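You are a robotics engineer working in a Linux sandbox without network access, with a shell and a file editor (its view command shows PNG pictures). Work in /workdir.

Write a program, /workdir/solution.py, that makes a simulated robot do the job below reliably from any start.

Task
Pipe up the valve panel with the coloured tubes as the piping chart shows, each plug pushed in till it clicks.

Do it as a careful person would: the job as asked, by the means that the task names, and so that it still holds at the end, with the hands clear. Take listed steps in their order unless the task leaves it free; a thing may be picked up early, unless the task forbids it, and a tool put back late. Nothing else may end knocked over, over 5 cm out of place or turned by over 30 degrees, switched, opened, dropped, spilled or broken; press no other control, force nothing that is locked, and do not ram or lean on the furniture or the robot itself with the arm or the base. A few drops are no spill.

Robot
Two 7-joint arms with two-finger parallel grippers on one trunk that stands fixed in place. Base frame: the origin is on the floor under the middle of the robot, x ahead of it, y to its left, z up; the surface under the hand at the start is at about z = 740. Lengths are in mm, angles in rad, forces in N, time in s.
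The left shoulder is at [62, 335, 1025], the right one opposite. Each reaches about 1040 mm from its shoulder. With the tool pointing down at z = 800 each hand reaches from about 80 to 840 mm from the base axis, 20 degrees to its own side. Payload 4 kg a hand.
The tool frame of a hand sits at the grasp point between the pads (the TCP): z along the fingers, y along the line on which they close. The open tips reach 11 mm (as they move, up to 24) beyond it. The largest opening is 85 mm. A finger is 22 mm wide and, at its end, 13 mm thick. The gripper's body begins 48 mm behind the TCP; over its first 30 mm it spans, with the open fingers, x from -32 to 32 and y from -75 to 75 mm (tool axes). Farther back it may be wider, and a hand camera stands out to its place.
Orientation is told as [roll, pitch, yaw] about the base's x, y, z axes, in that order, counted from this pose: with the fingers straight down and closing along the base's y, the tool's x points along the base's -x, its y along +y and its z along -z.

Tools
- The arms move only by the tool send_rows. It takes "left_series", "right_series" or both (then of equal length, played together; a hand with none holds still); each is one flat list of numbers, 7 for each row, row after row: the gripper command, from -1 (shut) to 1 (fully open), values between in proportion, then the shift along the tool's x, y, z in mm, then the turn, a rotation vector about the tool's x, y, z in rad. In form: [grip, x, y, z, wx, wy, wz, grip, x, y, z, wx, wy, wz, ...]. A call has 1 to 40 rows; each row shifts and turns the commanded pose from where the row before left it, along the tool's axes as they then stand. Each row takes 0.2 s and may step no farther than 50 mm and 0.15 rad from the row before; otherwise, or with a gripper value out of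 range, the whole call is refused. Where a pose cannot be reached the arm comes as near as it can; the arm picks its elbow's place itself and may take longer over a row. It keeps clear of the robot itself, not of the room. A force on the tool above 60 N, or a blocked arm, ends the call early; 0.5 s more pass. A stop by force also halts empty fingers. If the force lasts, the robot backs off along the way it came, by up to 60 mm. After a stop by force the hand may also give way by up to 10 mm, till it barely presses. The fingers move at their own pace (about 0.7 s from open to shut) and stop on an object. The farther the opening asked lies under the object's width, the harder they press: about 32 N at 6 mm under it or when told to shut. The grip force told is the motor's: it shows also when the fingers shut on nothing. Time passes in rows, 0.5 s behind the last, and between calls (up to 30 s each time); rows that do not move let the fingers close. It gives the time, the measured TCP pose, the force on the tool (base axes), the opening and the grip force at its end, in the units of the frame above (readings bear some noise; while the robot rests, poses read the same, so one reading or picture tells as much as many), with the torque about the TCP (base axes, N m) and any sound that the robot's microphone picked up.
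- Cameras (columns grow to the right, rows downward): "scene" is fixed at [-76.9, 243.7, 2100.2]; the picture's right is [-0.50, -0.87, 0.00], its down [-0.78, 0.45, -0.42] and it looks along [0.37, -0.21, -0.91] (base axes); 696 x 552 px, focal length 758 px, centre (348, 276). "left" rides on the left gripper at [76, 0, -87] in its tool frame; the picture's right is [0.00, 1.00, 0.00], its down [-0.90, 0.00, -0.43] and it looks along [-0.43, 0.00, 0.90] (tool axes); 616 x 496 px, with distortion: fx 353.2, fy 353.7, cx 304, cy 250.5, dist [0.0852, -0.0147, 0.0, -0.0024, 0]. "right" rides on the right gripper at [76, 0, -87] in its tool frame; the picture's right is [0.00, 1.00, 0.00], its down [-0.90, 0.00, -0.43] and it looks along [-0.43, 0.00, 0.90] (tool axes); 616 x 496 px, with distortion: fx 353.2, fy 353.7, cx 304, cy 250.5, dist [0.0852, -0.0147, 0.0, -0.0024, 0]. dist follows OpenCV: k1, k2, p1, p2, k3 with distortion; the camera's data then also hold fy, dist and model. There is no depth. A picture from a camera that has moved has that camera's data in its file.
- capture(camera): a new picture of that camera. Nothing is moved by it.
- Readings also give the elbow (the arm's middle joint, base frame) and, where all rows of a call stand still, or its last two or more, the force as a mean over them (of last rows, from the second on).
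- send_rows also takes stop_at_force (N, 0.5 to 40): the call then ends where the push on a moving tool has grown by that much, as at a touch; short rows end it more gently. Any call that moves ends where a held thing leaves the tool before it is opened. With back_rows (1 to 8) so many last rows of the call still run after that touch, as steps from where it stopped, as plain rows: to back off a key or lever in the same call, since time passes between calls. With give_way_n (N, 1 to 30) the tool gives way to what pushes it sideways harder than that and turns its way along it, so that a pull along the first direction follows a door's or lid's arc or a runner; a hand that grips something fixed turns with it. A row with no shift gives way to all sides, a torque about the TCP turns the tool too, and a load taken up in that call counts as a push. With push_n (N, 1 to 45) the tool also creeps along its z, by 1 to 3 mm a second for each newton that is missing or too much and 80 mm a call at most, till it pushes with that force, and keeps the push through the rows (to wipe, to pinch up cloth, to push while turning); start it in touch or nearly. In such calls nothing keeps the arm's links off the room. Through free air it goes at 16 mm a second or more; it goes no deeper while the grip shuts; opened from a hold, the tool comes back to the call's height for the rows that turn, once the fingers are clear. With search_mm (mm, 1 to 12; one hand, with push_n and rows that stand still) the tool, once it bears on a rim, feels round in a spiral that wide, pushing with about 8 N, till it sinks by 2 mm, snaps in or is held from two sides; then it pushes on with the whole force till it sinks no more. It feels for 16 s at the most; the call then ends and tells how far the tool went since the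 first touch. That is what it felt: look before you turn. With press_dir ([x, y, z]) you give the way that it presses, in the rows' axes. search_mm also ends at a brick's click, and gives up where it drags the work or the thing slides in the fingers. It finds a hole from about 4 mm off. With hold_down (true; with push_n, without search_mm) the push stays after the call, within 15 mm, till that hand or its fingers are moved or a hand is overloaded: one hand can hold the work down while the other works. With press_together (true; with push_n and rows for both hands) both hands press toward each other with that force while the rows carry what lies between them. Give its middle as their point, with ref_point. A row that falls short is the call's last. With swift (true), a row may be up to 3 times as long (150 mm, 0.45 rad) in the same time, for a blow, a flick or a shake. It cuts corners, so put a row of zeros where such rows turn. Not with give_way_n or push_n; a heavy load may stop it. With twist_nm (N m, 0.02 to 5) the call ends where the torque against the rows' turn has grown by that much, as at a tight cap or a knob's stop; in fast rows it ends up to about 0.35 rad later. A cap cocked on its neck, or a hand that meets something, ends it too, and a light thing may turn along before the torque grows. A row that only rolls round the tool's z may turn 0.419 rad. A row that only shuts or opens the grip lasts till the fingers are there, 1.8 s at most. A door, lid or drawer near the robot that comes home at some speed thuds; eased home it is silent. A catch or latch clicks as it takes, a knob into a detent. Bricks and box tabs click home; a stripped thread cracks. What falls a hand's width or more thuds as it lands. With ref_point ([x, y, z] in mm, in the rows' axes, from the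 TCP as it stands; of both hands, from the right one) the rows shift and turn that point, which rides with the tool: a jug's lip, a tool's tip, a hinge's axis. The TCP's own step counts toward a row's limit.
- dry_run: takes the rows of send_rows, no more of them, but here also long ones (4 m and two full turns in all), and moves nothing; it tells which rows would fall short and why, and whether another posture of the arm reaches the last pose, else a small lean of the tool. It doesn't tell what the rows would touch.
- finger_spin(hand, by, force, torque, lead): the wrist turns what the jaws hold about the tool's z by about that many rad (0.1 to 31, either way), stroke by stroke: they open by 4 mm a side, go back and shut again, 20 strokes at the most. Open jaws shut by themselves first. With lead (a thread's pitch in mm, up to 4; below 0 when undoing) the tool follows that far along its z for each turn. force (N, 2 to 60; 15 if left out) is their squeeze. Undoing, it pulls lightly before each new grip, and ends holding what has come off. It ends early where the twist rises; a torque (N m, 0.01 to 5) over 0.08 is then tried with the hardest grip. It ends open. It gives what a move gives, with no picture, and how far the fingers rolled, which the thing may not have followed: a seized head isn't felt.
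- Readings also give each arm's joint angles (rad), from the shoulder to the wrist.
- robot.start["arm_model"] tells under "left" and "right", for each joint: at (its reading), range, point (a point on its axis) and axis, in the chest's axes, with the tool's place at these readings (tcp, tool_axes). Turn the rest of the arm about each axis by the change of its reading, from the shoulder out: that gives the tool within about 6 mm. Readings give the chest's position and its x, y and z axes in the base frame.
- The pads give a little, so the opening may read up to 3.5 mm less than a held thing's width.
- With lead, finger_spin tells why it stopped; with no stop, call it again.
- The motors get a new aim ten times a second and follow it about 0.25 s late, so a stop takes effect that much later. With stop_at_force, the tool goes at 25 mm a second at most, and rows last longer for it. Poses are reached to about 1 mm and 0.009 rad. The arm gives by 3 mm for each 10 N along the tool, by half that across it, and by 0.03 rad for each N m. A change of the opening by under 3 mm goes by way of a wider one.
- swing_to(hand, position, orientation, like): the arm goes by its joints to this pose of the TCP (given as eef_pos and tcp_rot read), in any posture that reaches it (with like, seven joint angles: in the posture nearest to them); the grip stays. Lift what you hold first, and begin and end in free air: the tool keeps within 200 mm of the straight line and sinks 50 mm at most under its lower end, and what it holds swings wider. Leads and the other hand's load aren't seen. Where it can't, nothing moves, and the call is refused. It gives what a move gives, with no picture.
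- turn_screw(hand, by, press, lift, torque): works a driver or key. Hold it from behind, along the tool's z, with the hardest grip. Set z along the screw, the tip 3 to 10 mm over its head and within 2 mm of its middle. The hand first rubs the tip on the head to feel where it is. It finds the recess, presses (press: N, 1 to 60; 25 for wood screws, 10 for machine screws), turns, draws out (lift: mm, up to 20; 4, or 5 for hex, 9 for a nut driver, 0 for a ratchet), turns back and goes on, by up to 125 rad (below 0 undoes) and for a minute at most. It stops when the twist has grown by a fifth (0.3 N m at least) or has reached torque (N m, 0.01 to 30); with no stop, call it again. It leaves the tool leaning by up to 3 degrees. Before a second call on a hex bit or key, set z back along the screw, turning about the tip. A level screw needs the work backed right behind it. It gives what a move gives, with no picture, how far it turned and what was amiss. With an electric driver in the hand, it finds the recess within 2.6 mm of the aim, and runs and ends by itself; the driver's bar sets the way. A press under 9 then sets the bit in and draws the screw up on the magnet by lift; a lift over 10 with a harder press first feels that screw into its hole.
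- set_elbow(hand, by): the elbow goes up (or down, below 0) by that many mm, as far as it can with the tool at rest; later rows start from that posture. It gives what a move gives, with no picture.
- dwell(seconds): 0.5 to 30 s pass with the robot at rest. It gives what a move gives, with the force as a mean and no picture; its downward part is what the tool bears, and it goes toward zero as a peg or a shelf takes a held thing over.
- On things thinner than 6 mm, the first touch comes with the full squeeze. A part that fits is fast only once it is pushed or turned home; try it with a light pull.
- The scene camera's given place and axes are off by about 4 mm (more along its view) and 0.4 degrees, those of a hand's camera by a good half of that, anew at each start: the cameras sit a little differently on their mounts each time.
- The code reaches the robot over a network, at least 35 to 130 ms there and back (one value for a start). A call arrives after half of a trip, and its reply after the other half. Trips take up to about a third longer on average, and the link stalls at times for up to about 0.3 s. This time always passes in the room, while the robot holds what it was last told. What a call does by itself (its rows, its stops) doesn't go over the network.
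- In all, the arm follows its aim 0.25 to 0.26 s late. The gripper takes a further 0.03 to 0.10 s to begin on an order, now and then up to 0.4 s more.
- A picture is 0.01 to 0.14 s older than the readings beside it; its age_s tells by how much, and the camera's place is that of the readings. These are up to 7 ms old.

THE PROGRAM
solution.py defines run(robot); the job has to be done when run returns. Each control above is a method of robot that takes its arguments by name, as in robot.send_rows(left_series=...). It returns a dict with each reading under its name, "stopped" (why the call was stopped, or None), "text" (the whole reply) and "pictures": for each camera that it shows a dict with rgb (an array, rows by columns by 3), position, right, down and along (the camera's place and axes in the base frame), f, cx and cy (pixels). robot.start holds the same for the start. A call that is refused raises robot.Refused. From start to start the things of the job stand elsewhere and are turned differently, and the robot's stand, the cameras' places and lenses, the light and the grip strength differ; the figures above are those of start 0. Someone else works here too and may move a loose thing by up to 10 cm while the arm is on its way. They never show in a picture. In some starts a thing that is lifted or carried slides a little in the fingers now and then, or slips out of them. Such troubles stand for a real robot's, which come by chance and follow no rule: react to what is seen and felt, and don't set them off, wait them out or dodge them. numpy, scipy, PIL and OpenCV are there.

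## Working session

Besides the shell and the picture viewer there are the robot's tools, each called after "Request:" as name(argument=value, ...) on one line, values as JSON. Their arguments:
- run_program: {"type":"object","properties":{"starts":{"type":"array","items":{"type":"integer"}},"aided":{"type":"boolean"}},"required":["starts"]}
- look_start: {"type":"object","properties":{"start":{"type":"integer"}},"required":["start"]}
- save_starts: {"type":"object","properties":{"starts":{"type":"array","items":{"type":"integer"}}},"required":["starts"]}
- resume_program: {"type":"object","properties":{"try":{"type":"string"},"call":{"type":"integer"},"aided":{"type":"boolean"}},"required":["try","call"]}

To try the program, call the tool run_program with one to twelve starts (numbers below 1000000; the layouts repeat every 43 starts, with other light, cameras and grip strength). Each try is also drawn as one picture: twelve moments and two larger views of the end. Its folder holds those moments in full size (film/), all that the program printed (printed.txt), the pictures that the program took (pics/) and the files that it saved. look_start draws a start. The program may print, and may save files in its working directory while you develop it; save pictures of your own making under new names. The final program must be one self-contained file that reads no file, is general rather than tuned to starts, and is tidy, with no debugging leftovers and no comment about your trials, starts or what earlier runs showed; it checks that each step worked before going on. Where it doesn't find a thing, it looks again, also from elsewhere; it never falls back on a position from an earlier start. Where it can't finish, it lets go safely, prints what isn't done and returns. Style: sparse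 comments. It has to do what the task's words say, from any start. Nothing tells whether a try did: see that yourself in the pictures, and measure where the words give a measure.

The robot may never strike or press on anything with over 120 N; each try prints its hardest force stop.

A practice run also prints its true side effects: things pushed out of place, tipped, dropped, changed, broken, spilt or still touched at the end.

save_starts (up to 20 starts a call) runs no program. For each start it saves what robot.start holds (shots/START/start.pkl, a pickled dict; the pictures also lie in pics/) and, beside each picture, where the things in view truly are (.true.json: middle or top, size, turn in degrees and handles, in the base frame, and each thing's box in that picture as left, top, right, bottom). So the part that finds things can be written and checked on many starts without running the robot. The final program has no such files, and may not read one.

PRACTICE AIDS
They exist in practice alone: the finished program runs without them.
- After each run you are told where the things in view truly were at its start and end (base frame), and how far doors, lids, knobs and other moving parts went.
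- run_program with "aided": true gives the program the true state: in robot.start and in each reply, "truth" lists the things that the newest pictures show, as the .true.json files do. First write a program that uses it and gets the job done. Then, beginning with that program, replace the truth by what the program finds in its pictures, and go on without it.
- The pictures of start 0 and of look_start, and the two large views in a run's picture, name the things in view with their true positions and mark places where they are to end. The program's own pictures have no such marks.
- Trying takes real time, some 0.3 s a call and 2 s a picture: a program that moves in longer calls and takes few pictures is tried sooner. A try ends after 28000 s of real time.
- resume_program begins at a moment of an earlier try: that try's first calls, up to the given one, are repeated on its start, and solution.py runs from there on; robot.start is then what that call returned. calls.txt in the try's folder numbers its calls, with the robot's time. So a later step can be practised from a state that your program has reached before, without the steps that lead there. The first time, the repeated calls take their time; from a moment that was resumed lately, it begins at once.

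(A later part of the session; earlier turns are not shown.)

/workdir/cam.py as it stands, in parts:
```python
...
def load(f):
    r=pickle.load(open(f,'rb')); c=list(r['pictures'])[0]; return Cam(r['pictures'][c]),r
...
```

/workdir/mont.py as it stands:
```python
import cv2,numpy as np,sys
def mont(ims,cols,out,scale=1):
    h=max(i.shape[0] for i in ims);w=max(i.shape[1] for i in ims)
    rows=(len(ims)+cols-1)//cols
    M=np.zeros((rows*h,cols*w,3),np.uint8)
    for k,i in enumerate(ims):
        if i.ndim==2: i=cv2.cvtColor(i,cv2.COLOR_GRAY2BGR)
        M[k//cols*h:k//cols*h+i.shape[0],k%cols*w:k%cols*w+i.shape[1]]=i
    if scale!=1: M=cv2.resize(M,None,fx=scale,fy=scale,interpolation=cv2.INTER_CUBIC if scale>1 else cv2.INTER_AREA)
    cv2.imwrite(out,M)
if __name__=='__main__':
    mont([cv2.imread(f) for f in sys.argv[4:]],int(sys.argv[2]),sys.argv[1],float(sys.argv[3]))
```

View /workdir/v/a.png

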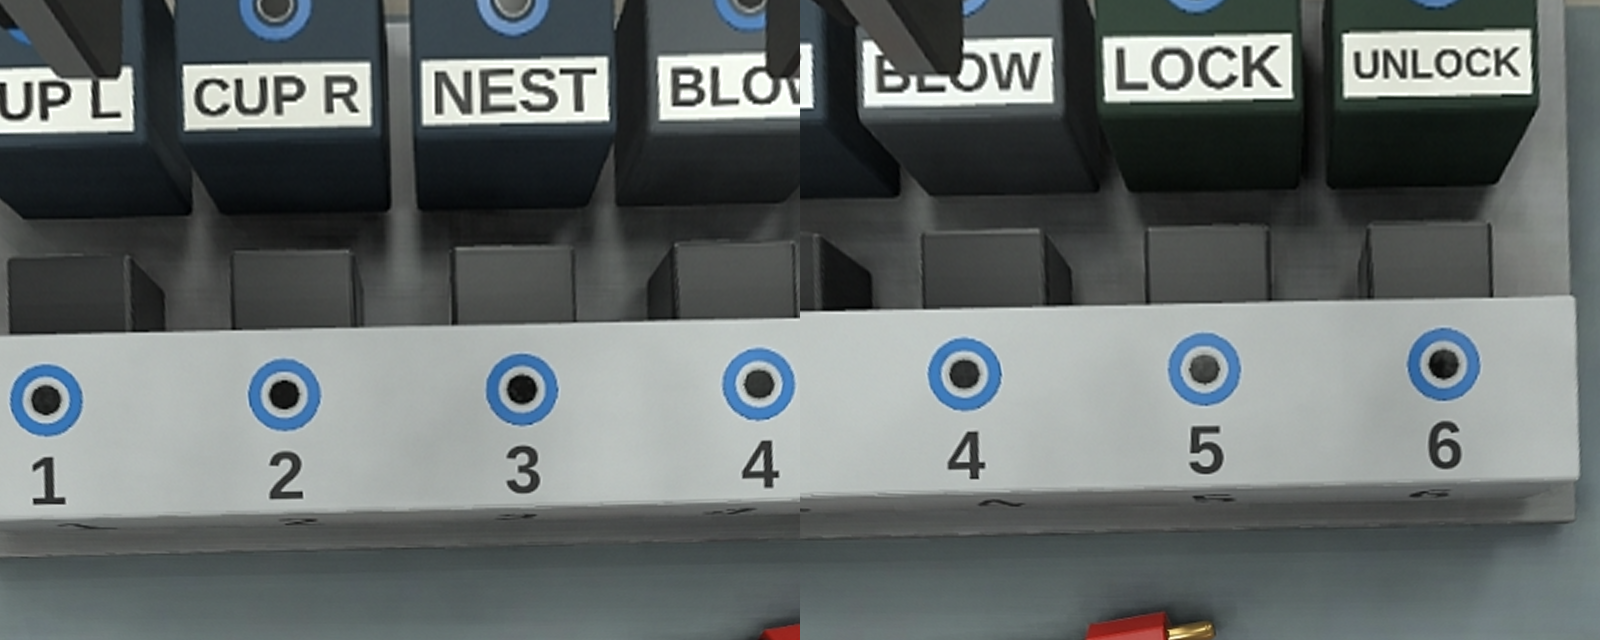

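View /workdir/v/b.png

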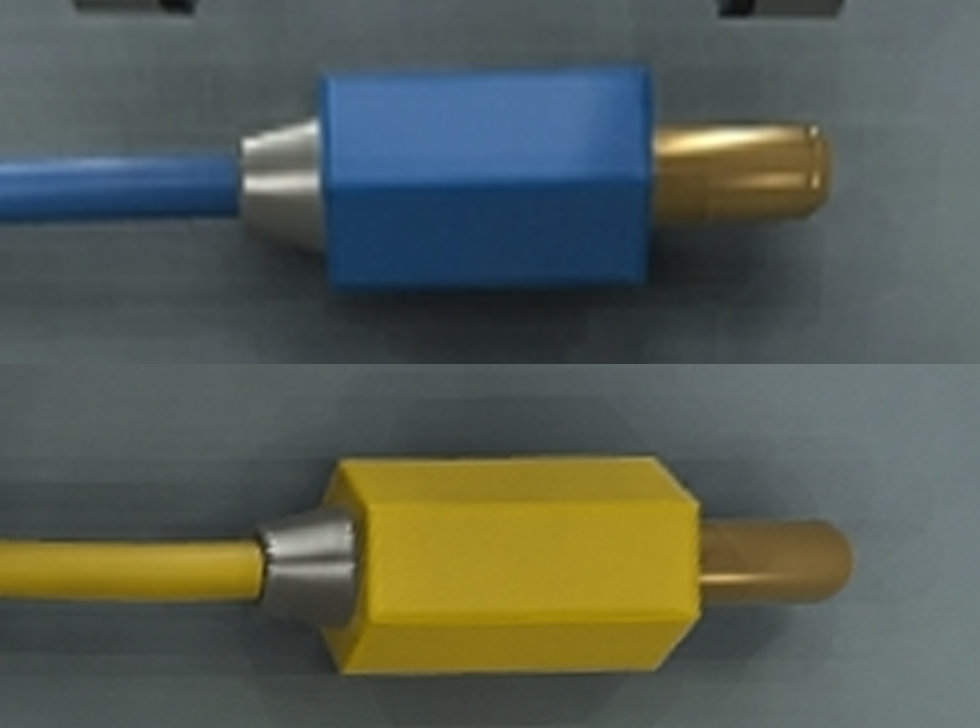

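```bash
cd /workdir; cat > lib0.py <<'E'
import numpy as np, cv2, pickle, time
from scipy.spatial.transform import Rotation as Rot
R0=np.diag([-1.,1,-1])
UP=np.array([0,0,1.])
def rpy2R(r): return Rot.from_euler('xyz',r).as_matrix()@R0
def R2rpy(R): return Rot.from_matrix(R@R0.T).as_euler('xyz')
def rv(v): return Rot.from_rotvec(v).as_matrix()
def lg(R): return Rot.from_matrix(R).as_rotvec()
def unit(v): v=np.asarray(v,float); return v/np.linalg.norm(v)
def frame(z,x):
    z=unit(z); x=np.asarray(x,float); x=unit(x-z*(x@z)); return np.column_stack([x,np.cross(z,x),z])
CAMP=np.array([76,0,-87.]); CAMA=np.arctan2(.43,.903)
def lookfrom(c,t,x):
    F=frame(np.array(t,float)-c,x); R=F@rv([0,CAMA,0]); return np.array(c,float)-R@CAMP,R
class B:
    def __init__(s,robot,n=0):
        s.r=robot; s.last=robot.start; s.g={h:(1. if s.last[h+'_opening']>84 else -1 if s.last[h+'_grip_force']>5 else s.last[h+'_opening']/42.5-1) for h in('left','right')}; s.n=n
        s.cmd={h:s.pose(h) for h in s.g}
    def pose(s,h): return np.array(s.last[h+'_eef_pos']),rpy2R(s.last[h+'_tcp_rot'])
    def rows(s,p0,Ra,p1,Rb,g,v=40,w=0.12):
        dv=Rot.from_matrix(Ra.T@Rb).as_rotvec()
        n=int(max(1,np.ceil(np.linalg.norm(p1-p0)/v),np.ceil(np.linalg.norm(dv)/w)))
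        out=[]
        for i in range(n):
            Ri=Ra@rv(dv*i/n)
            out.append([g,*(Ri.T@(p1-p0)/n),*(dv/n)])
        return out
    def send(s,h,rows,**k):
        for i in range(0,len(rows),40):
            s.last=s.r.send_rows(**{h+'_series':[float(x) for r in rows[i:i+40] for x in r]},**k)
            if s.last['stopped']: break
        return s.last
    def show(s,h):
        L=s.last; p,R=s.pose(h)
        print(f"t={L['clock']:.1f} {h[0]}",L[h+'_eef_pos'],'err',np.round(p-s.cmd[h][0],1),np.round(lg(R@s.cmd[h][1].T),3),'F',L[h+'_wrist_force'],'T',L[h+'_wrist_torque'],'open',L[h+'_opening'],L[h+'_grip_force'],'q',np.round(L[h+'_joint angles'],2).tolist(),L['stopped'] or '',[l for l in L['text'].split('\n') if not l.startswith(('left','right','chest','clock','stopped'))])
    def go(s,h,p=None,R=None,g=None,v=40,w=0.12,**k):
        p0,Ra=s.cmd[h]
        if g is not None: s.g[h]=g
        p1=p0 if p is None else np.array(p,float); Rb=Ra if R is None else R
        s.send(h,s.rows(p0,Ra,p1,Rb,s.g[h],v,w),**k)
        s.cmd[h]=(p1,Rb); s.show(h)
        if s.last['stopped'] or k.get('push_n'): s.cmd[h]=s.pose(h)
        return s.last
    def swing(s,h,p,R,like=None):
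        k={} if like is None else {'like':[float(x) for x in like]}
        s.last=s.r.swing_to(hand=h,position=[float(x) for x in p],orientation=[float(x) for x in R2rpy(R)],**k)
        s.cmd[h]=(np.array(p,float),R); s.show(h)
    def grip(s,h,mm):
        s.g[h]=max(-1,mm/42.5-1)
        s.send(h,[[s.g[h],0,0,0,0,0,0]]); s.show(h)
    def cap(s,c,tag=''):
        r=s.r.capture(camera=c); s.n+=1
        pic=r['pictures'][c]
        pickle.dump(dict(r),open(f'c{s.n:02d}_{c}{tag}.pkl','wb'))
        cv2.imwrite(f'c{s.n:02d}_{c}{tag}.png',pic['rgb'][...,::-1])
        print('pic',s.n,c)
        return r
E
cat lib0.py > solution.py; cat >> solution.py <<'E'
def run(robot):
    b=B(robot)
    c=np.array([442,117,746.5]); a=unit([-25,249,0])
    th=np.radians(45)
    R=frame(a*np.cos(th)-UP*np.sin(th),UP)
    # pad corner at tool (-11,0,24)
    corner=c-a*1; corner[2]=741.5
    p=corner-R@np.array([-11,0,24.])
    b.go('left',[450,380,1000])
    b.grip('right',28)
    b.go('right',[440,0,950],rpy2R([0,0,-1.47]))
    b.go('right',p+UP*80,R); b.cap('right')
    pl,Rl=lookfrom(np.array([300,330,900.]),c,UP)
    b.swing('left',pl,Rl)
    b.go('right',p+UP*15); b.cap('right')
    b.go('right',p,v=5); b.cap('right');b.cap('left')
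    b.grip('right',0); b.cap('right')
    b.go('right',p+UP*60,v=15); b.cap('right');b.cap('left')
    inh=R.T@(c+a*20.5-p)
    port=np.array([553.5,-42.4,787])
    u=unit([1,0.6,0])
    Ri=frame(u*np.sin(th)-UP*np.cos(th),-UP)
    b.go('right',p+UP*130+np.array([20,-60,0]),rpy2R([0,0,-1.47]))
    b.go('right',None,rpy2R([0,0,0]))
    pi=port-Ri@inh
    b.go('right',pi+UP*40,Ri); b.cap('right')
    pl,Rl=lookfrom(port+np.array([-70,220,130.]),port+UP*30,UP)
    b.swing('left',pl,Rl);b.cap('left')
    b.go('right',pi+UP*6,v=10); b.cap('right');b.cap('left');b.cap('scene')
E
```

```text
(no output)
```

Request:
run_program(starts=[0], aided=true)

```text
start 0: the program ran to its end; ended at 31 s after 26 calls; force stops 0; side effects: twin block was pushed out of place; tube red a is still touched; picture: runs/004_start0/film.png
truly, at the start (base frame, mm): yellow tube middle [308.0, -5.0, 743.0]; yellow plug middle [305.0, 138.0, 746.0], turned -107.0 degrees; yellow plug middle [310.0, -149.0, 746.0], turned -120.0 degrees; yellow tube middle [376.0, 175.0, 743.0]; yellow plug middle [415.0, 313.0, 746.0], turned -68.0 degrees; yellow plug middle [337.0, 36.0, 746.0], turned -116.0 degrees; blue tube middle [370.0, 40.0, 743.0]; blue plug middle [365.0, 184.0, 747.0], turned -87.0 degrees; blue plug middle [373.0, -103.0, 746.0], turned -10.0 degrees; blue tube middle [411.0, 74.0, 743.0]; blue plug middle [407.0, 217.0, 746.0], turned -130.0 degrees; blue plug middle [415.0, -70.0, 746.0], turned -67.0 degrees; red tube middle [456.0, -26.0, 743.0]; red plug middle [442.0, 117.0, 746.0], turned 20.0 degrees; red plug middle [471.0, -168.0, 746.0], turned -178.0 degrees; red tube middle [467.0, 122.0, 743.0]
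truly, at the end (base frame, mm): yellow tube middle [308.0, -5.0, 743.0]; yellow plug middle [305.0, 138.0, 746.0], turned -107.0 degrees; yellow plug middle [310.0, -149.0, 746.0], turned -120.0 degrees; yellow tube middle [376.0, 175.0, 743.0]; yellow plug middle [415.0, 313.0, 746.0], turned -68.0 degrees; yellow plug middle [337.0, 36.0, 746.0], turned -116.0 degrees; blue tube middle [370.0, 40.0, 743.0]; blue plug middle [365.0, 184.0, 747.0], turned -87.0 degrees; blue plug middle [373.0, -103.0, 746.0], turned -10.0 degrees; blue tube middle [411.0, 74.0, 743.0]; blue plug middle [407.0, 217.0, 746.0], turned -130.0 degrees; blue plug middle [415.0, -70.0, 746.0], turned -67.0 degrees; red tube middle [551.0, -40.0, 811.0]; red plug middle [553.0, -40.0, 815.0], turned 31.0 degrees; red plug middle [484.0, -112.0, 749.0], turned 27.0 degrees; red tube middle [467.0, 122.0, 743.0]
135.9, 1099.8] err [0. 0. 0.] [0.    0.    0.002] F [0.1, 1.1, -0.2] T [-0.01, -0.02, -0.02] open 28.5 0.1 q [0.09, 0.32, -0.55, 1.35, 0.17, 1.52, 2.52]  []
t=5.8 r [437.9, 1.6, 950.2] err [-2.1  1.6  0.2] [0.003 0.003 0.004] F [0.0, -0.2, 0.3] T [-0.02, 0.0, 0.0] open 28.5 0.1 q [0.57, 0.56, -0.24, 1.44, 0.13, 1.17, 0.86]  []
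t=7.9 r [443.3, 107.6, 847.8] err [0.3 0.7 1.6] [ 0.001 -0.002  0.005] F [0.5, 1.0, -0.1] T [0.0, -0.04, -0.02] open 28.5 0.0 q [-0.01, 0.96, -0.83, 1.78, -0.29, 0.29, 1.5]  []
pic 1 right
t=12.1 l [344.0, 264.1, 815.3] err [-0.   0.1 -0.7] [-0.003 -0.002  0.   ] F [0.3, -0.3, 0.2] T [-0.02, 0.01, 0.0] open 85.3 0.0 q [-0.87, 1.42, 0.18, 2.4, -1.28, 1.44, -2.44]  []
t=13.1 r [442.2, 107.6, 780.3] err [-0.8  0.7 -0.9] [ 0.005 -0.001  0.006] F [-1.1, 0.3, -1.2] T [0.0, -0.01, -0.01] open 28.5 0.1 q [-0.01, 1.12, -0.82, 1.79, -0.23, 0.17, 1.56]  []
pic 2 right
t=14.5 r [442.6, 107.4, 766.8] err [-0.4  0.5  0.6] [ 0.003 -0.003  0.003] F [-0.4, -0.3, -0.1] T [0.02, -0.02, -0.02] open 28.5 0.1 q [-0.0, 1.15, -0.82, 1.79, -0.22, 0.15, 1.57]  []
pic 3 right
pic 4 left
t=16.0 r [442.6, 107.2, 766.9] err [-0.4  0.3  0.7] [ 0.003 -0.001  0.006] F [-0.6, -0.1, 0.5] T [-0.03, -0.01, -0.02] open 15.0 31.7 q [-0.0, 1.15, -0.82, 1.79, -0.22, 0.14, 1.57]  []
pic 5 right
t=17.5 r [441.6, 107.8, 827.5] err [-1.4  0.9  1.3] [ 0.003 -0.001  0.006] F [-0.5, 0.2, -0.2] T [0.05, 0.0, 0.01] open 15.0 31.9 q [-0.0, 1.0, -0.82, 1.8, -0.33, 0.25, 1.56]  []
pic 6 right
pic 7 left
t=19.9 r [462.3, 46.6, 897.6] err [-0.7 -0.3  1.4] [ 0.002  0.006 -0.002] F [-0.1, -0.7, 0.3] T [-0.02, 0.03, 0.01] open 15.0 31.8 q [0.7, 0.7, -0.1, 1.34, 0.06, 1.11, 0.87]  []
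t=23.1 r [461.1, 45.9, 897.3] err [-1.9 -1.   1.1] [ 0.002  0.005 -0.003] F [-0.4, 0.6, -1.1] T [0.01, 0.01, -0.02] open 15.0 31.9 q [0.49, 0.76, -0.48, 1.32, 0.35, 1.15, 2.13]  []
t=25.9 r [534.9, -52.2, 858.9] err [-1.7  0.4  1.2] [0.002 0.001 0.005] F [-0.9, -0.6, 0.1] T [0.02, -0.02, 0.0] open 15.0 31.9 q [1.04, 0.68, 0.73, 2.25, 0.68, -0.62, 2.31]  []
pic 8 right
t=28.6 l [512.0, 92.7, 845.1] err [1.3 0.5 0.9] [0.001 0.004 0.001] F [1.3, -0.5, 0.1] T [-0.03, -0.01, -0.02] open 85.3 0.1 q [-0.36, 1.31, -0.25, 1.99, -1.62, 1.36, -2.99]  ['the left wrist leant on something, up to 8 N']
pic 9 left
t=30.1 r [535.1, -50.6, 826.1] err [-1.5  2.   2.4] [0.002 0.    0.001] F [-0.2, 0.2, -1.1] T [-0.01, 0.01, -0.01] open 15.0 32.0 q [1.03, 0.79, 0.73, 2.26, 0.6, -0.73, 2.35]  []
pic 10 right
pic 11 left
pic 12 scene
```

```bash
cd /workdir/runs/004_start0; python3 ../../mont.py ../../v/a.png 4 0.85 c*.png
```

```text
(no output)
```

View /workdir/v/a.png

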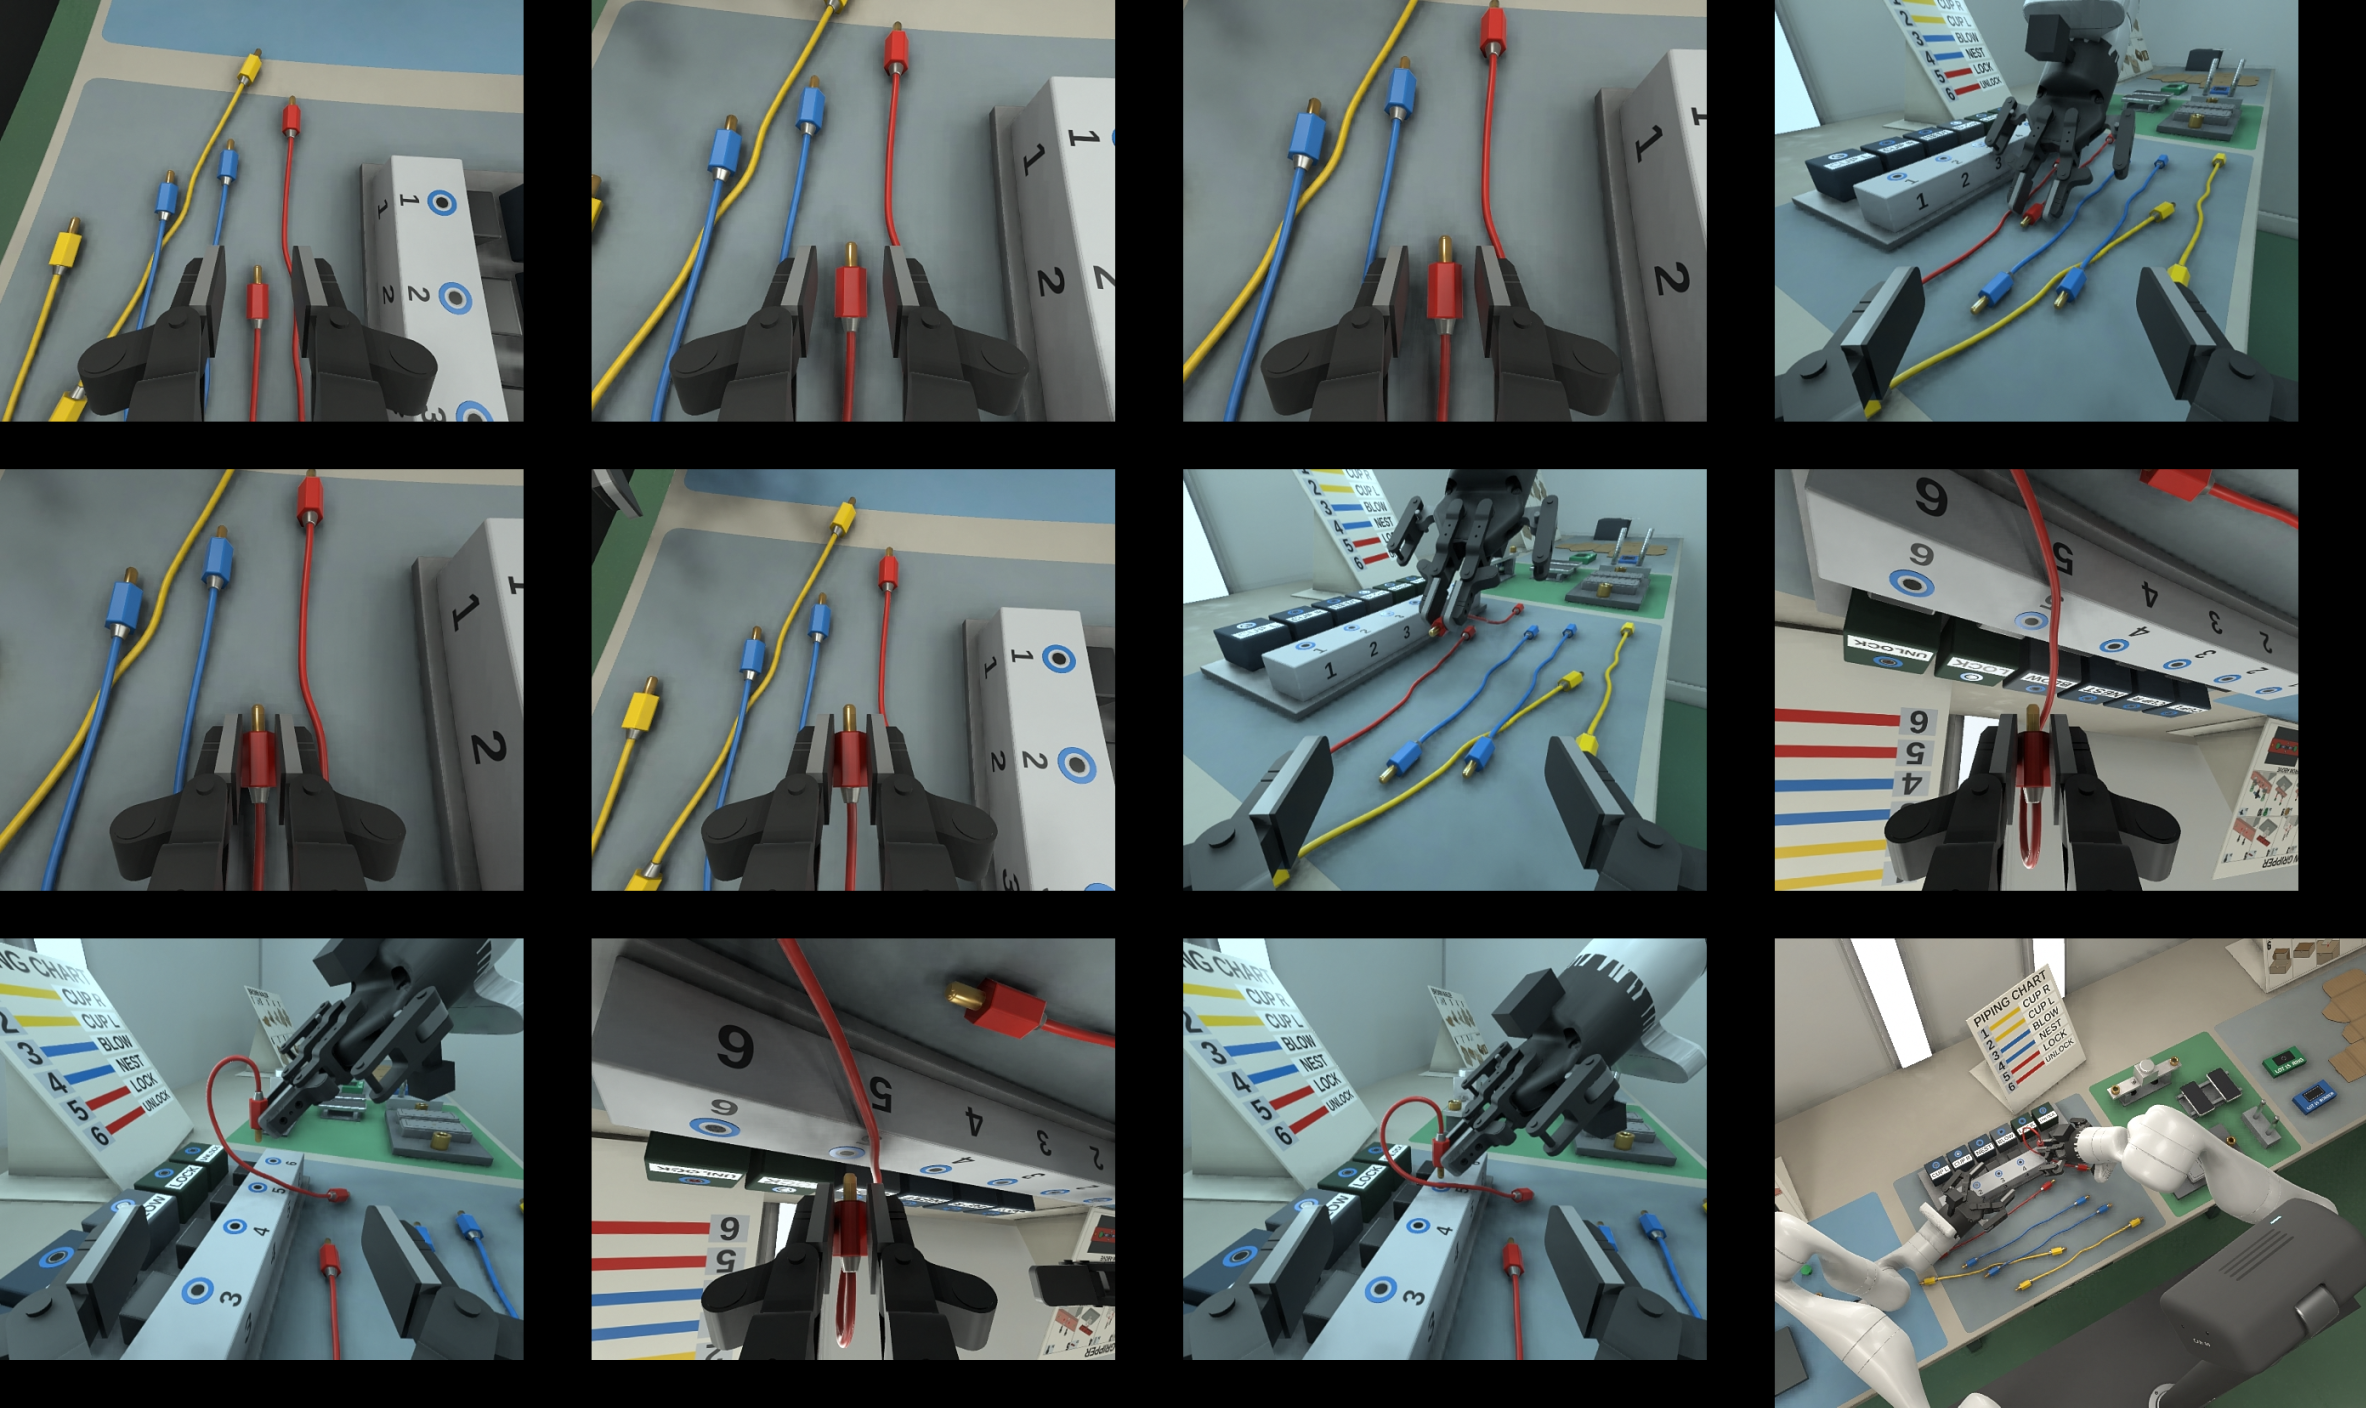

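```bash
cd /workdir; cat runs/004_start0/calls.txt | cut -c1-150; python3 - <<'E'
import cv2,numpy as np
from mont import mont
d='runs/004_start0/'
a=cv2.imread(d+'c09_left.png')[100:300,220:420]; b=cv2.imread(d+'c11_left.png')[150:350,220:420]; c=cv2.imread(d+'c10_right.png')[220:420,200:400]
mont([a,b,c],3,'v/a.png',3.3)
E
```

```text
1 1.1 s send_rows
2 2.5 s send_rows
3 5.8 s send_rows
4 7.9 s send_rows
5 8.0 s capture
6 12.1 s swing_to
7 13.1 s send_rows
8 13.2 s capture
9 14.5 s send_rows
10 14.6 s capture
11 14.7 s capture
12 16.0 s send_rows
13 16.1 s capture
14 17.5 s send_rows
15 17.6 s capture
16 17.8 s capture
17 19.9 s send_rows
18 23.1 s send_rows
19 25.9 s send_rows
20 26.0 s capture
21 28.6 s swing_to
22 28.7 s capture
23 30.1 s send_rows
24 30.2 s capture
25 30.4 s capture
26 30.5 s capture
```

View /workdir/v/a.png

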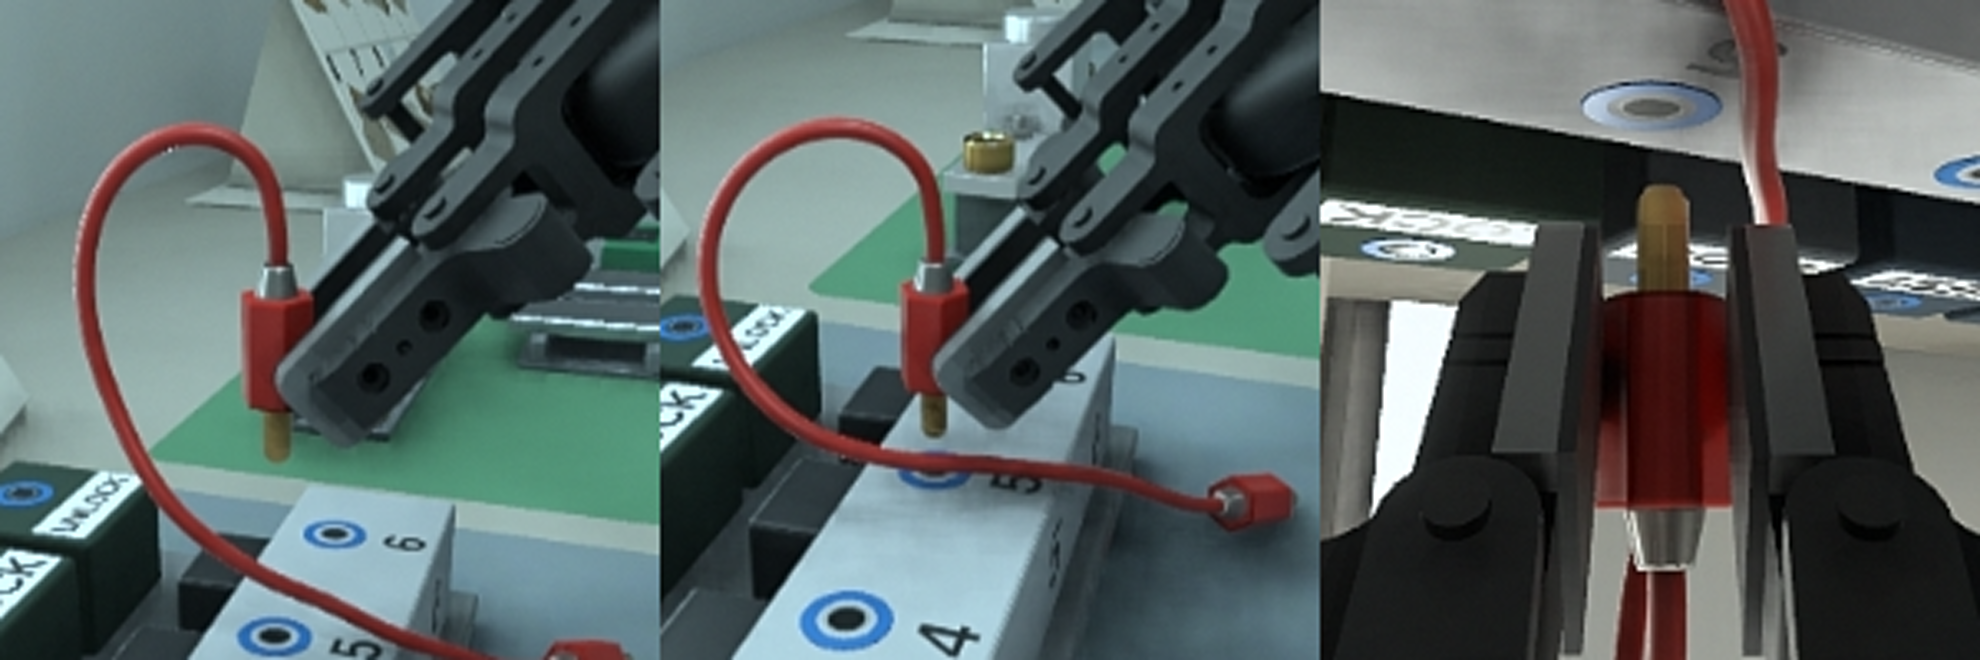

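```bash
cd /workdir; cat lib0.py > solution.py; cat >> solution.py <<'E'
def run(robot):
    b=B(robot)
    c=np.array([442,117,746.5]); a=unit([-25,249,0])
    th=np.radians(45)
    R=frame(a*np.cos(th)-UP*np.sin(th),UP)
    corner=c-a*2.5; corner[2]=740
    corner=corner-a*4
    p=corner-R@np.array([-11,0,24.])
    b.go('left',[450,380,1000])
    b.grip('right',28)
    b.go('right',[440,0,950],rpy2R([0,0,-1.47]))
    b.go('right',p+UP*15,R)
    b.go('right',p-UP*3,v=3,stop_at_force=2)
    b.go('right',b.cmd['right'][0]+UP*0.5)
    p=b.pose('right')[0]
    b.grip('right',0); b.cap('right')
    b.go('right',p+UP*60,v=15); b.cap('right')
    inh=R.T@(c+a*20.5-p); print('inh',inh)
    port=np.array([553.5,-42.4,787])
    u=unit([0.3,1,0])
    Ri=frame(u*np.sin(th)-UP*np.cos(th),-UP)
    b.go('right',p+UP*250+np.array([-20,-160,0]),rpy2R([0,0,-1.47]))
    b.go('right',None,rpy2R([0,0,0]))
    b.go('right',None,rpy2R([0,0,1.28]))
    pi=port-Ri@inh
    b.go('right',pi+np.array([-120,0,200]),Ri); b.cap('right')
    b.go('right',pi+UP*30,v=20); b.cap('right')
    pl,Rl=lookfrom(port+np.array([-220,130,140.]),port+UP*30,-UP)
    b.swing('left',pl,Rl);b.cap('left')
    b.go('right',pi+UP*6,v=10); b.cap('right');b.cap('left')
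    for k in range(10):
        b.go('right',b.cmd['right'][0]-UP*2.5)
        b.send('right',[[-1,0,0,0,0,0,0]]*3); print(b.last['right_mean force'])
        if k in(3,5,7,9): b.cap('right');b.cap('left')
E
```

```text
(no output)
```

Request:
run_program(starts=[0], aided=true)

```text
start 0: the program ran to its end; ended at 55 s after 50 calls; force stops 0; side effects: tube red a is still touched; picture: runs/005_start0/film.png
truly, at the start (base frame, mm): yellow tube middle [308.0, -5.0, 743.0]; yellow plug middle [305.0, 138.0, 746.0], turned -107.0 degrees; yellow plug middle [310.0, -149.0, 746.0], turned -120.0 degrees; yellow tube middle [376.0, 175.0, 743.0]; yellow plug middle [415.0, 313.0, 746.0], turned -68.0 degrees; yellow plug middle [337.0, 36.0, 746.0], turned -116.0 degrees; blue tube middle [370.0, 40.0, 743.0]; blue plug middle [365.0, 184.0, 747.0], turned -87.0 degrees; blue plug middle [373.0, -103.0, 746.0], turned -10.0 degrees; blue tube middle [411.0, 74.0, 743.0]; blue plug middle [407.0, 217.0, 746.0], turned -130.0 degrees; blue plug middle [415.0, -70.0, 746.0], turned -67.0 degrees; red tube middle [456.0, -26.0, 743.0]; red plug middle [442.0, 117.0, 746.0], turned 20.0 degrees; red plug middle [471.0, -168.0, 746.0], turned -178.0 degrees; red tube middle [467.0, 122.0, 743.0]
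truly, at the end (base frame, mm): yellow tube middle [308.0, -5.0, 743.0]; yellow plug middle [305.0, 138.0, 746.0], turned -107.0 degrees; yellow plug middle [310.0, -149.0, 746.0], turned -120.0 degrees; yellow tube middle [376.0, 175.0, 743.0]; yellow plug middle [415.0, 313.0, 746.0], turned -68.0 degrees; yellow plug middle [337.0, 36.0, 746.0], turned -116.0 degrees; blue tube middle [370.0, 40.0, 743.0]; blue plug middle [365.0, 184.0, 747.0], turned -87.0 degrees; blue plug middle [373.0, -103.0, 746.0], turned -10.0 degrees; blue tube middle [411.0, 74.0, 743.0]; blue plug middle [407.0, 217.0, 746.0], turned -130.0 degrees; blue plug middle [415.0, -70.0, 746.0], turned -67.0 degrees; red tube middle [543.0, 36.0, 821.0]; red plug middle [546.0, -42.0, 805.0], turned 73.0 degrees; red plug middle [490.0, 33.0, 750.0], turned 122.0 degrees; red tube middle [466.0, 122.0, 743.0]
.1 -0.6 -0.4] [ 0.001 -0.     0.002] F [0.6, -0.1, -0.1] T [-0.01, -0.01, 0.03] open 85.3 0.0 q [0.44, 0.36, -0.43, 2.33, -0.94, -0.4, -2.38]  []
pic 5 left
t=33.7 r [540.1, -61.9, 844.0] err [-10.2  -2.7  15.3] [ 0.005  0.004 -0.003] F [-1.0, -0.4, 0.1] T [0.0, 0.01, 0.03] open 14.9 32.0 q [-0.58, 1.64, -1.73, 1.92, 1.63, 0.96, 3.07]  []
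pic 6 right
pic 7 left
t=34.8 r [540.1, -62.8, 841.3] err [-10.2  -3.6  15.1] [ 0.003  0.004 -0.002] F [0.3, -1.1, -0.1] T [0.0, -0.03, 0.03] open 14.9 31.5 q [-0.59, 1.61, -1.7, 1.92, 1.61, 0.92, 3.07]  []
[0.14, -0.04, -0.42]
t=36.8 r [541.0, -61.3, 839.3] err [-9.3 -2.1 15.6] [ 0.003  0.004 -0.003] F [0.0, -0.1, -0.6] T [-0.01, 0.01, -0.01] open 14.9 31.7 q [-0.59, 1.6, -1.67, 1.92, 1.61, 0.89, 3.07]  []
[-0.23, 0.11, -0.06]
t=38.8 r [541.1, -60.7, 836.8] err [-9.2 -1.5 15.6] [ 0.004  0.003 -0.005] F [-0.1, 0.1, -0.6] T [0.03, -0.02, -0.02] open 14.9 31.4 q [-0.59, 1.59, -1.65, 1.92, 1.61, 0.87, 3.07]  []
[-0.12, -0.02, 0.16]
t=40.8 r [540.4, -61.7, 834.4] err [-9.9 -2.5 15.7] [ 0.003  0.003 -0.005] F [-0.9, -0.5, 0.3] T [-0.01, 0.01, 0.03] open 14.9 31.5 q [-0.59, 1.6, -1.65, 1.92, 1.61, 0.86, 3.07]  []
[-0.11, 0.18, 0.04]
pic 8 right
pic 9 left
t=43.1 r [540.8, -61.7, 831.5] err [-9.5 -2.5 15.3] [ 0.005  0.002 -0.005] F [0.1, -0.8, -0.6] T [-0.01, -0.03, -0.02] open 14.9 31.3 q [-0.59, 1.59, -1.63, 1.92, 1.61, 0.84, 3.07]  []
[-0.16, 0.15, -0.28]
t=45.1 r [541.2, -61.2, 828.1] err [-9.1 -2.  14.4] [ 0.005  0.004 -0.003] F [-0.3, 0.9, -0.3] T [-0.01, 0.01, -0.01] open 14.9 31.9 q [-0.59, 1.59, -1.63, 1.92, 1.62, 0.84, 3.07]  []
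[-0.09, -0.08, -0.23]
pic 10 right
pic 11 left
t=47.4 r [540.0, -62.0, 827.2] err [-10.3  -2.8  16. ] [ 0.002  0.003 -0.004] F [-0.9, -0.2, 0.8] T [-0.04, 0.01, 0.01] open 14.9 32.0 q [-0.59, 1.58, -1.61, 1.92, 1.61, 0.82, 3.07]  []
[0.14, -0.16, 0.02]
t=49.5 r [540.5, -59.9, 824.3] err [-9.8 -0.7 15.6] [ 0.004  0.003 -0.005] F [0.4, 0.3, -0.4] T [0.02, -0.02, 0.01] open 14.9 32.0 q [-0.59, 1.59, -1.6, 1.92, 1.62, 0.82, 3.07]  []
[-0.13, 0.15, -0.2]
pic 12 right
pic 13 left
t=51.7 r [540.1, -59.3, 822.0] err [-10.2  -0.1  15.8] [ 0.004  0.005 -0.005] F [0.7, 1.3, 0.1] T [-0.01, 0.0, 0.01] open 14.9 32.4 q [-0.59, 1.59, -1.6, 1.92, 1.62, 0.82, 3.07]  []
[0.03, 0.13, -0.21]
t=53.8 r [539.4, -59.6, 821.2] err [-10.9  -0.4  17.5] [ 0.007  0.001 -0.006] F [-0.3, 0.6, 0.8] T [0.01, -0.01, 0.02] open 14.9 31.5 q [-0.6, 1.59, -1.6, 1.92, 1.63, 0.81, 3.07]  []
[0.25, 0.59, 2.2]
pic 14 right
pic 15 left
```

```bash
cd /workdir/runs/005_start0; head -22 printed.txt | cut -c1-330; python3 ../../mont.py ../../v/a.png 3 0.9 c02*.png c03*.png c04*.png c05*.png c14*.png c15*.png
```

```text
t=1.1 l [450.6, 378.7, 999.3] err [ 0.6 -1.3 -0.7] [-0.002 -0.004  0.001] F [-0.2, -0.1, 0.4] T [0.0, 0.0, -0.01] open 85.3 0.1 q [0.4, 0.28, 0.68, 1.74, -0.19, 1.18, -2.81]  []
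t=2.5 r [440.1, -135.8, 1099.8] err [0.  0.1 0. ] [0.    0.    0.002] F [-0.8, 0.4, -0.6] T [-0.03, -0.01, -0.01] open 28.3 0.1 q [0.09, 0.32, -0.55, 1.35, 0.17, 1.52, 2.52]  []
t=5.7 r [438.4, 0.6, 951.1] err [-1.6  0.6  1.1] [-0.005  0.002 -0.002] F [1.4, 0.0, -0.8] T [-0.03, 0.0, 0.0] open 28.3 0.0 q [0.57, 0.56, -0.23, 1.44, 0.14, 1.17, 0.84]  []
t=7.7 r [443.8, 103.2, 781.2] err [0.2 1.8 1.5] [-0.001  0.001  0.001] F [0.5, 1.0, -0.2] T [0.0, -0.04, -0.02] open 28.3 0.0 q [-0.02, 1.12, -0.83, 1.79, -0.16, 0.17, 1.49]  []
t=9.8 r [441.8, 101.6, 763.5] err [-1.8  0.2  1.8] [-0.001  0.001  0.001] F [0.6, -0.7, 0.9] T [0.0, -0.01, -0.02] open 28.3 0.3 q [-0.02, 1.16, -0.83, 1.8, -0.15, 0.14, 1.5] stopped in row 6 (right hand): the force on the tool changed by as much as was asked; the commanded pose now lies on the row's line, as far along as the to
t=10.6 r [441.8, 101.7, 763.5] err [ 0.   0.1 -0.5] [0. 0. 0.] F [0.2, 0.0, 0.5] T [0.0, 0.01, 0.0] open 28.3 0.0 q [-0.02, 1.16, -0.83, 1.8, -0.15, 0.14, 1.5]  []
t=11.6 r [440.2, 102.5, 765.1] err [-1.6  0.9  1.1] [0. 0. 0.] F [-0.3, 0.3, 0.4] T [0.0, -0.02, 0.0] open 15.2 31.7 q [-0.02, 1.16, -0.83, 1.8, -0.15, 0.14, 1.5]  []
pic 1 right
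t=13.2 r [441.7, 103.2, 825.7] err [-0.1  1.5  2.2] [ 0.001  0.    -0.001] F [-0.5, -0.6, -0.9] T [0.05, 0.03, -0.01] open 15.2 31.8 q [-0.03, 1.02, -0.86, 1.8, -0.18, 0.24, 1.44]  []
pic 2 right
inh [13.22535938  1.7274596  37.26698994]
t=15.3 r [421.6, -59.0, 1015.2] err [-0.2 -0.7  1.7] [ 0.005 -0.    -0.002] F [-0.6, -0.3, -1.0] T [0.0, 0.0, 0.0] open 15.2 31.8 q [0.36, 0.4, -0.4, 1.49, 0.16, 1.28, 0.88]  []
t=18.6 r [423.6, -57.7, 1014.5] err [1.8 0.6 1. ] [ 0.004  0.002 -0.001] F [0.3, -0.9, 0.1] T [-0.02, 0.05, 0.01] open 14.9 32.1 q [0.16, 0.48, -0.75, 1.48, 0.32, 1.31, 2.21]  []
t=21.4 r [420.4, -58.8, 1014.7] err [-1.4 -0.5  1.2] [0.004 0.004 0.004] F [-0.9, 1.2, -0.2] T [-0.03, -0.02, -0.01] open 14.9 31.5 q [-0.09, 0.82, -1.49, 1.47, 0.81, 1.58, 3.07]  []
t=23.5 r [430.9, -59.1, 1023.1] err [0.6 0.1 0.4] [-0.002 -0.    -0.002] F [0.3, 0.2, -0.6] T [0.0, 0.02, 0.02] open 14.9 31.6 q [-0.68, 1.15, -1.96, 2.06, 1.21, 0.92, 2.87]  []
pic 3 right
t=26.7 r [540.1, -61.0, 868.8] err [-10.2  -1.8  16.1] [ 0.003  0.004 -0.002] F [0.0, -0.8, -0.1] T [-0.02, -0.04, -0.01] open 14.9 31.7 q [-0.55, 1.68, -1.86, 1.91, 1.63, 1.09, 3.07]  []
pic 4 right
t=32.2 l [432.2, 28.7, 911.3] err [ 0.1 -0.6 -0.4] [ 0.001 -0.     0.002] F [0.6, -0.1, -0.1] T [-0.01, -0.01, 0.03] open 85.3 0.0 q [0.44, 0.36, -0.43, 2.33, -0.94, -0.4, -2.38]  []
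pic 5 left
t=33.7 r [540.1, -61.9, 844.0] err [-10.2  -2.7  15.3] [ 0.005  0.004 -0.003] F [-1.0, -0.4, 0.1] T [0.0, 0.01, 0.03] open 14.9 32.0 q [-0.58, 1.64, -1.73, 1.92, 1.63, 0.96, 3.07]  []
pic 6 right
```

View /workdir/v/a.png

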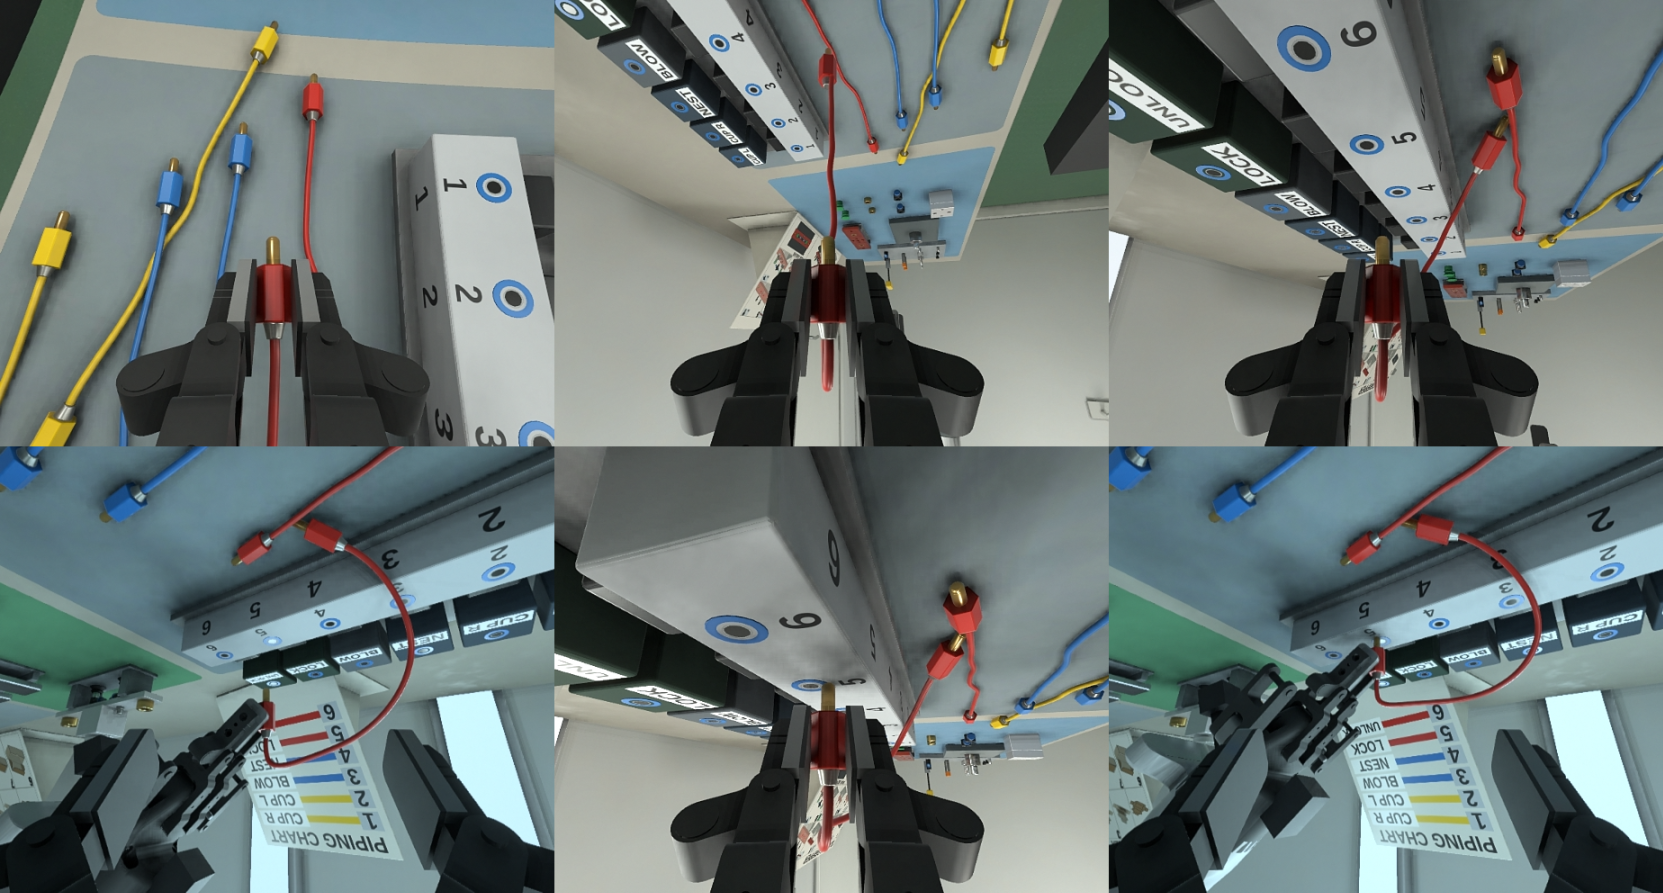

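```bash
cd /workdir; cat > kin.py <<'E'
def skew(a): return np.array([[0,-a[2],a[1]],[a[2],0,-a[0]],[-a[1],a[0],0]])
class Kin:
    def __init__(s,m,chest):
        s.at=np.array(m['at']); s.lo,s.hi=np.array(m['range']).T
        s.pt=np.array(m['point'])+chest; s.ax=np.array([unit(a) for a in m['axis']])
        s.tcp=np.array(m['tcp'])+chest; s.R=np.array(m['tool_axes']).T
        s.K=[skew(a) for a in s.ax]; s.K2=[k@k for k in s.K]
    def fk(s,q):
        R=np.eye(3); t=np.zeros(3); P=np.zeros((7,3)); A=np.zeros((7,3))
        for i in range(7):
            P[i]=R@s.pt[i]+t; A[i]=R@s.ax[i]; d=q[i]-s.at[i]
            R=R@(np.eye(3)+np.sin(d)*s.K[i]+(1-np.cos(d))*s.K2[i]); t=P[i]-R@s.pt[i]
        return R@s.tcp+t,R@s.R,P,A
    def ik(s,p,R,q,n=60):
        q=np.array(q,float)
        for it in range(n):
            t,Q,P,A=s.fk(q)
            e=np.r_[(p-t)/300,lg(R@Q.T)]
            J=np.vstack([np.cross(A,t-P).T/300,A.T])
            Jp=J.T@np.linalg.inv(J@J.T+1e-3*np.eye(6))
            g=np.zeros(7); g[2]=-q[2]*.5
            dq=Jp@e+(g-Jp@(J@g))*(it<n-8)
            q+=dq*min(1,.5/(np.abs(dq).max()+1e-9))
            if np.abs(dq).max()<1e-3: break
        q=(q+np.pi)%(2*np.pi)-np.pi
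        return q,np.linalg.norm(e)<.01
    def margin(s,q): return np.minimum(q-s.lo,s.hi-q).min()
    def postures(s,p,R):
        w=p-R[:,2]*310-s.pt[1]; out=[]
        for q6 in(1,-1):
            for q7 in(-2,0,2):
                q,ok=s.ik(p,R,[-np.arctan2(w[1],w[0])*np.sign(-s.ax[0][2]),.6,0,1.6,0,q6,q7])
                if ok:
                    f=q.copy(); f[4]+=np.pi;f[5]*=-1;f[6]+=np.pi
                    f,ok=s.ik(p,R,f)
                    return [q,f]
        return out
E
python3 - <<'E'
exec(open('lib0.py').read()); exec(open('kin.py').read())
import glob
np.set_printoptions(precision=2,suppress=True,linewidth=150)
m=pickle.load(open('runs/003_start0/arm_model.pkl','rb'))
K={h:Kin(m[h],np.array([0,0,1025.])) for h in m}
for f in sorted(glob.glob('runs/00[45]_start0/c*.pkl'))[::3]:
    r=pickle.load(open(f,'rb'))
    for h in K:
        t,Q,P,A=K[h].fk(r[h+'_joint angles']); print(h[0],t-r[h+'_eef_pos'],lg(Q@rpy2R(r[h+'_tcp_rot']).T)*57,P[3]-r[h+'_elbow'],end=' ')
    print()
th=np.radians(45)
for h in K:
  print(h,'pick')
  for az in range(-180,180,45):
    a=np.array([np.cos(np.radians(az)),np.sin(np.radians(az)),0])
    R=frame(a*np.cos(th)-UP*np.sin(th),UP)
    print(az,*K[h].postures(np.array([430,0,765.]),R))
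  print(h,'insert')
  for az in range(-90,91,30):
    a=np.array([np.cos(np.radians(az)),np.sin(np.radians(az)),0])
    R=frame(a*np.cos(th)-UP*np.sin(th),-UP)
    print(az,*K[h].postures(np.array([580,0,820.]),R))
E
```

```text
Traceback (most recent call last):
  File "<stdin>", line 9, in <module>
KeyError: 'left_joint angles'
```

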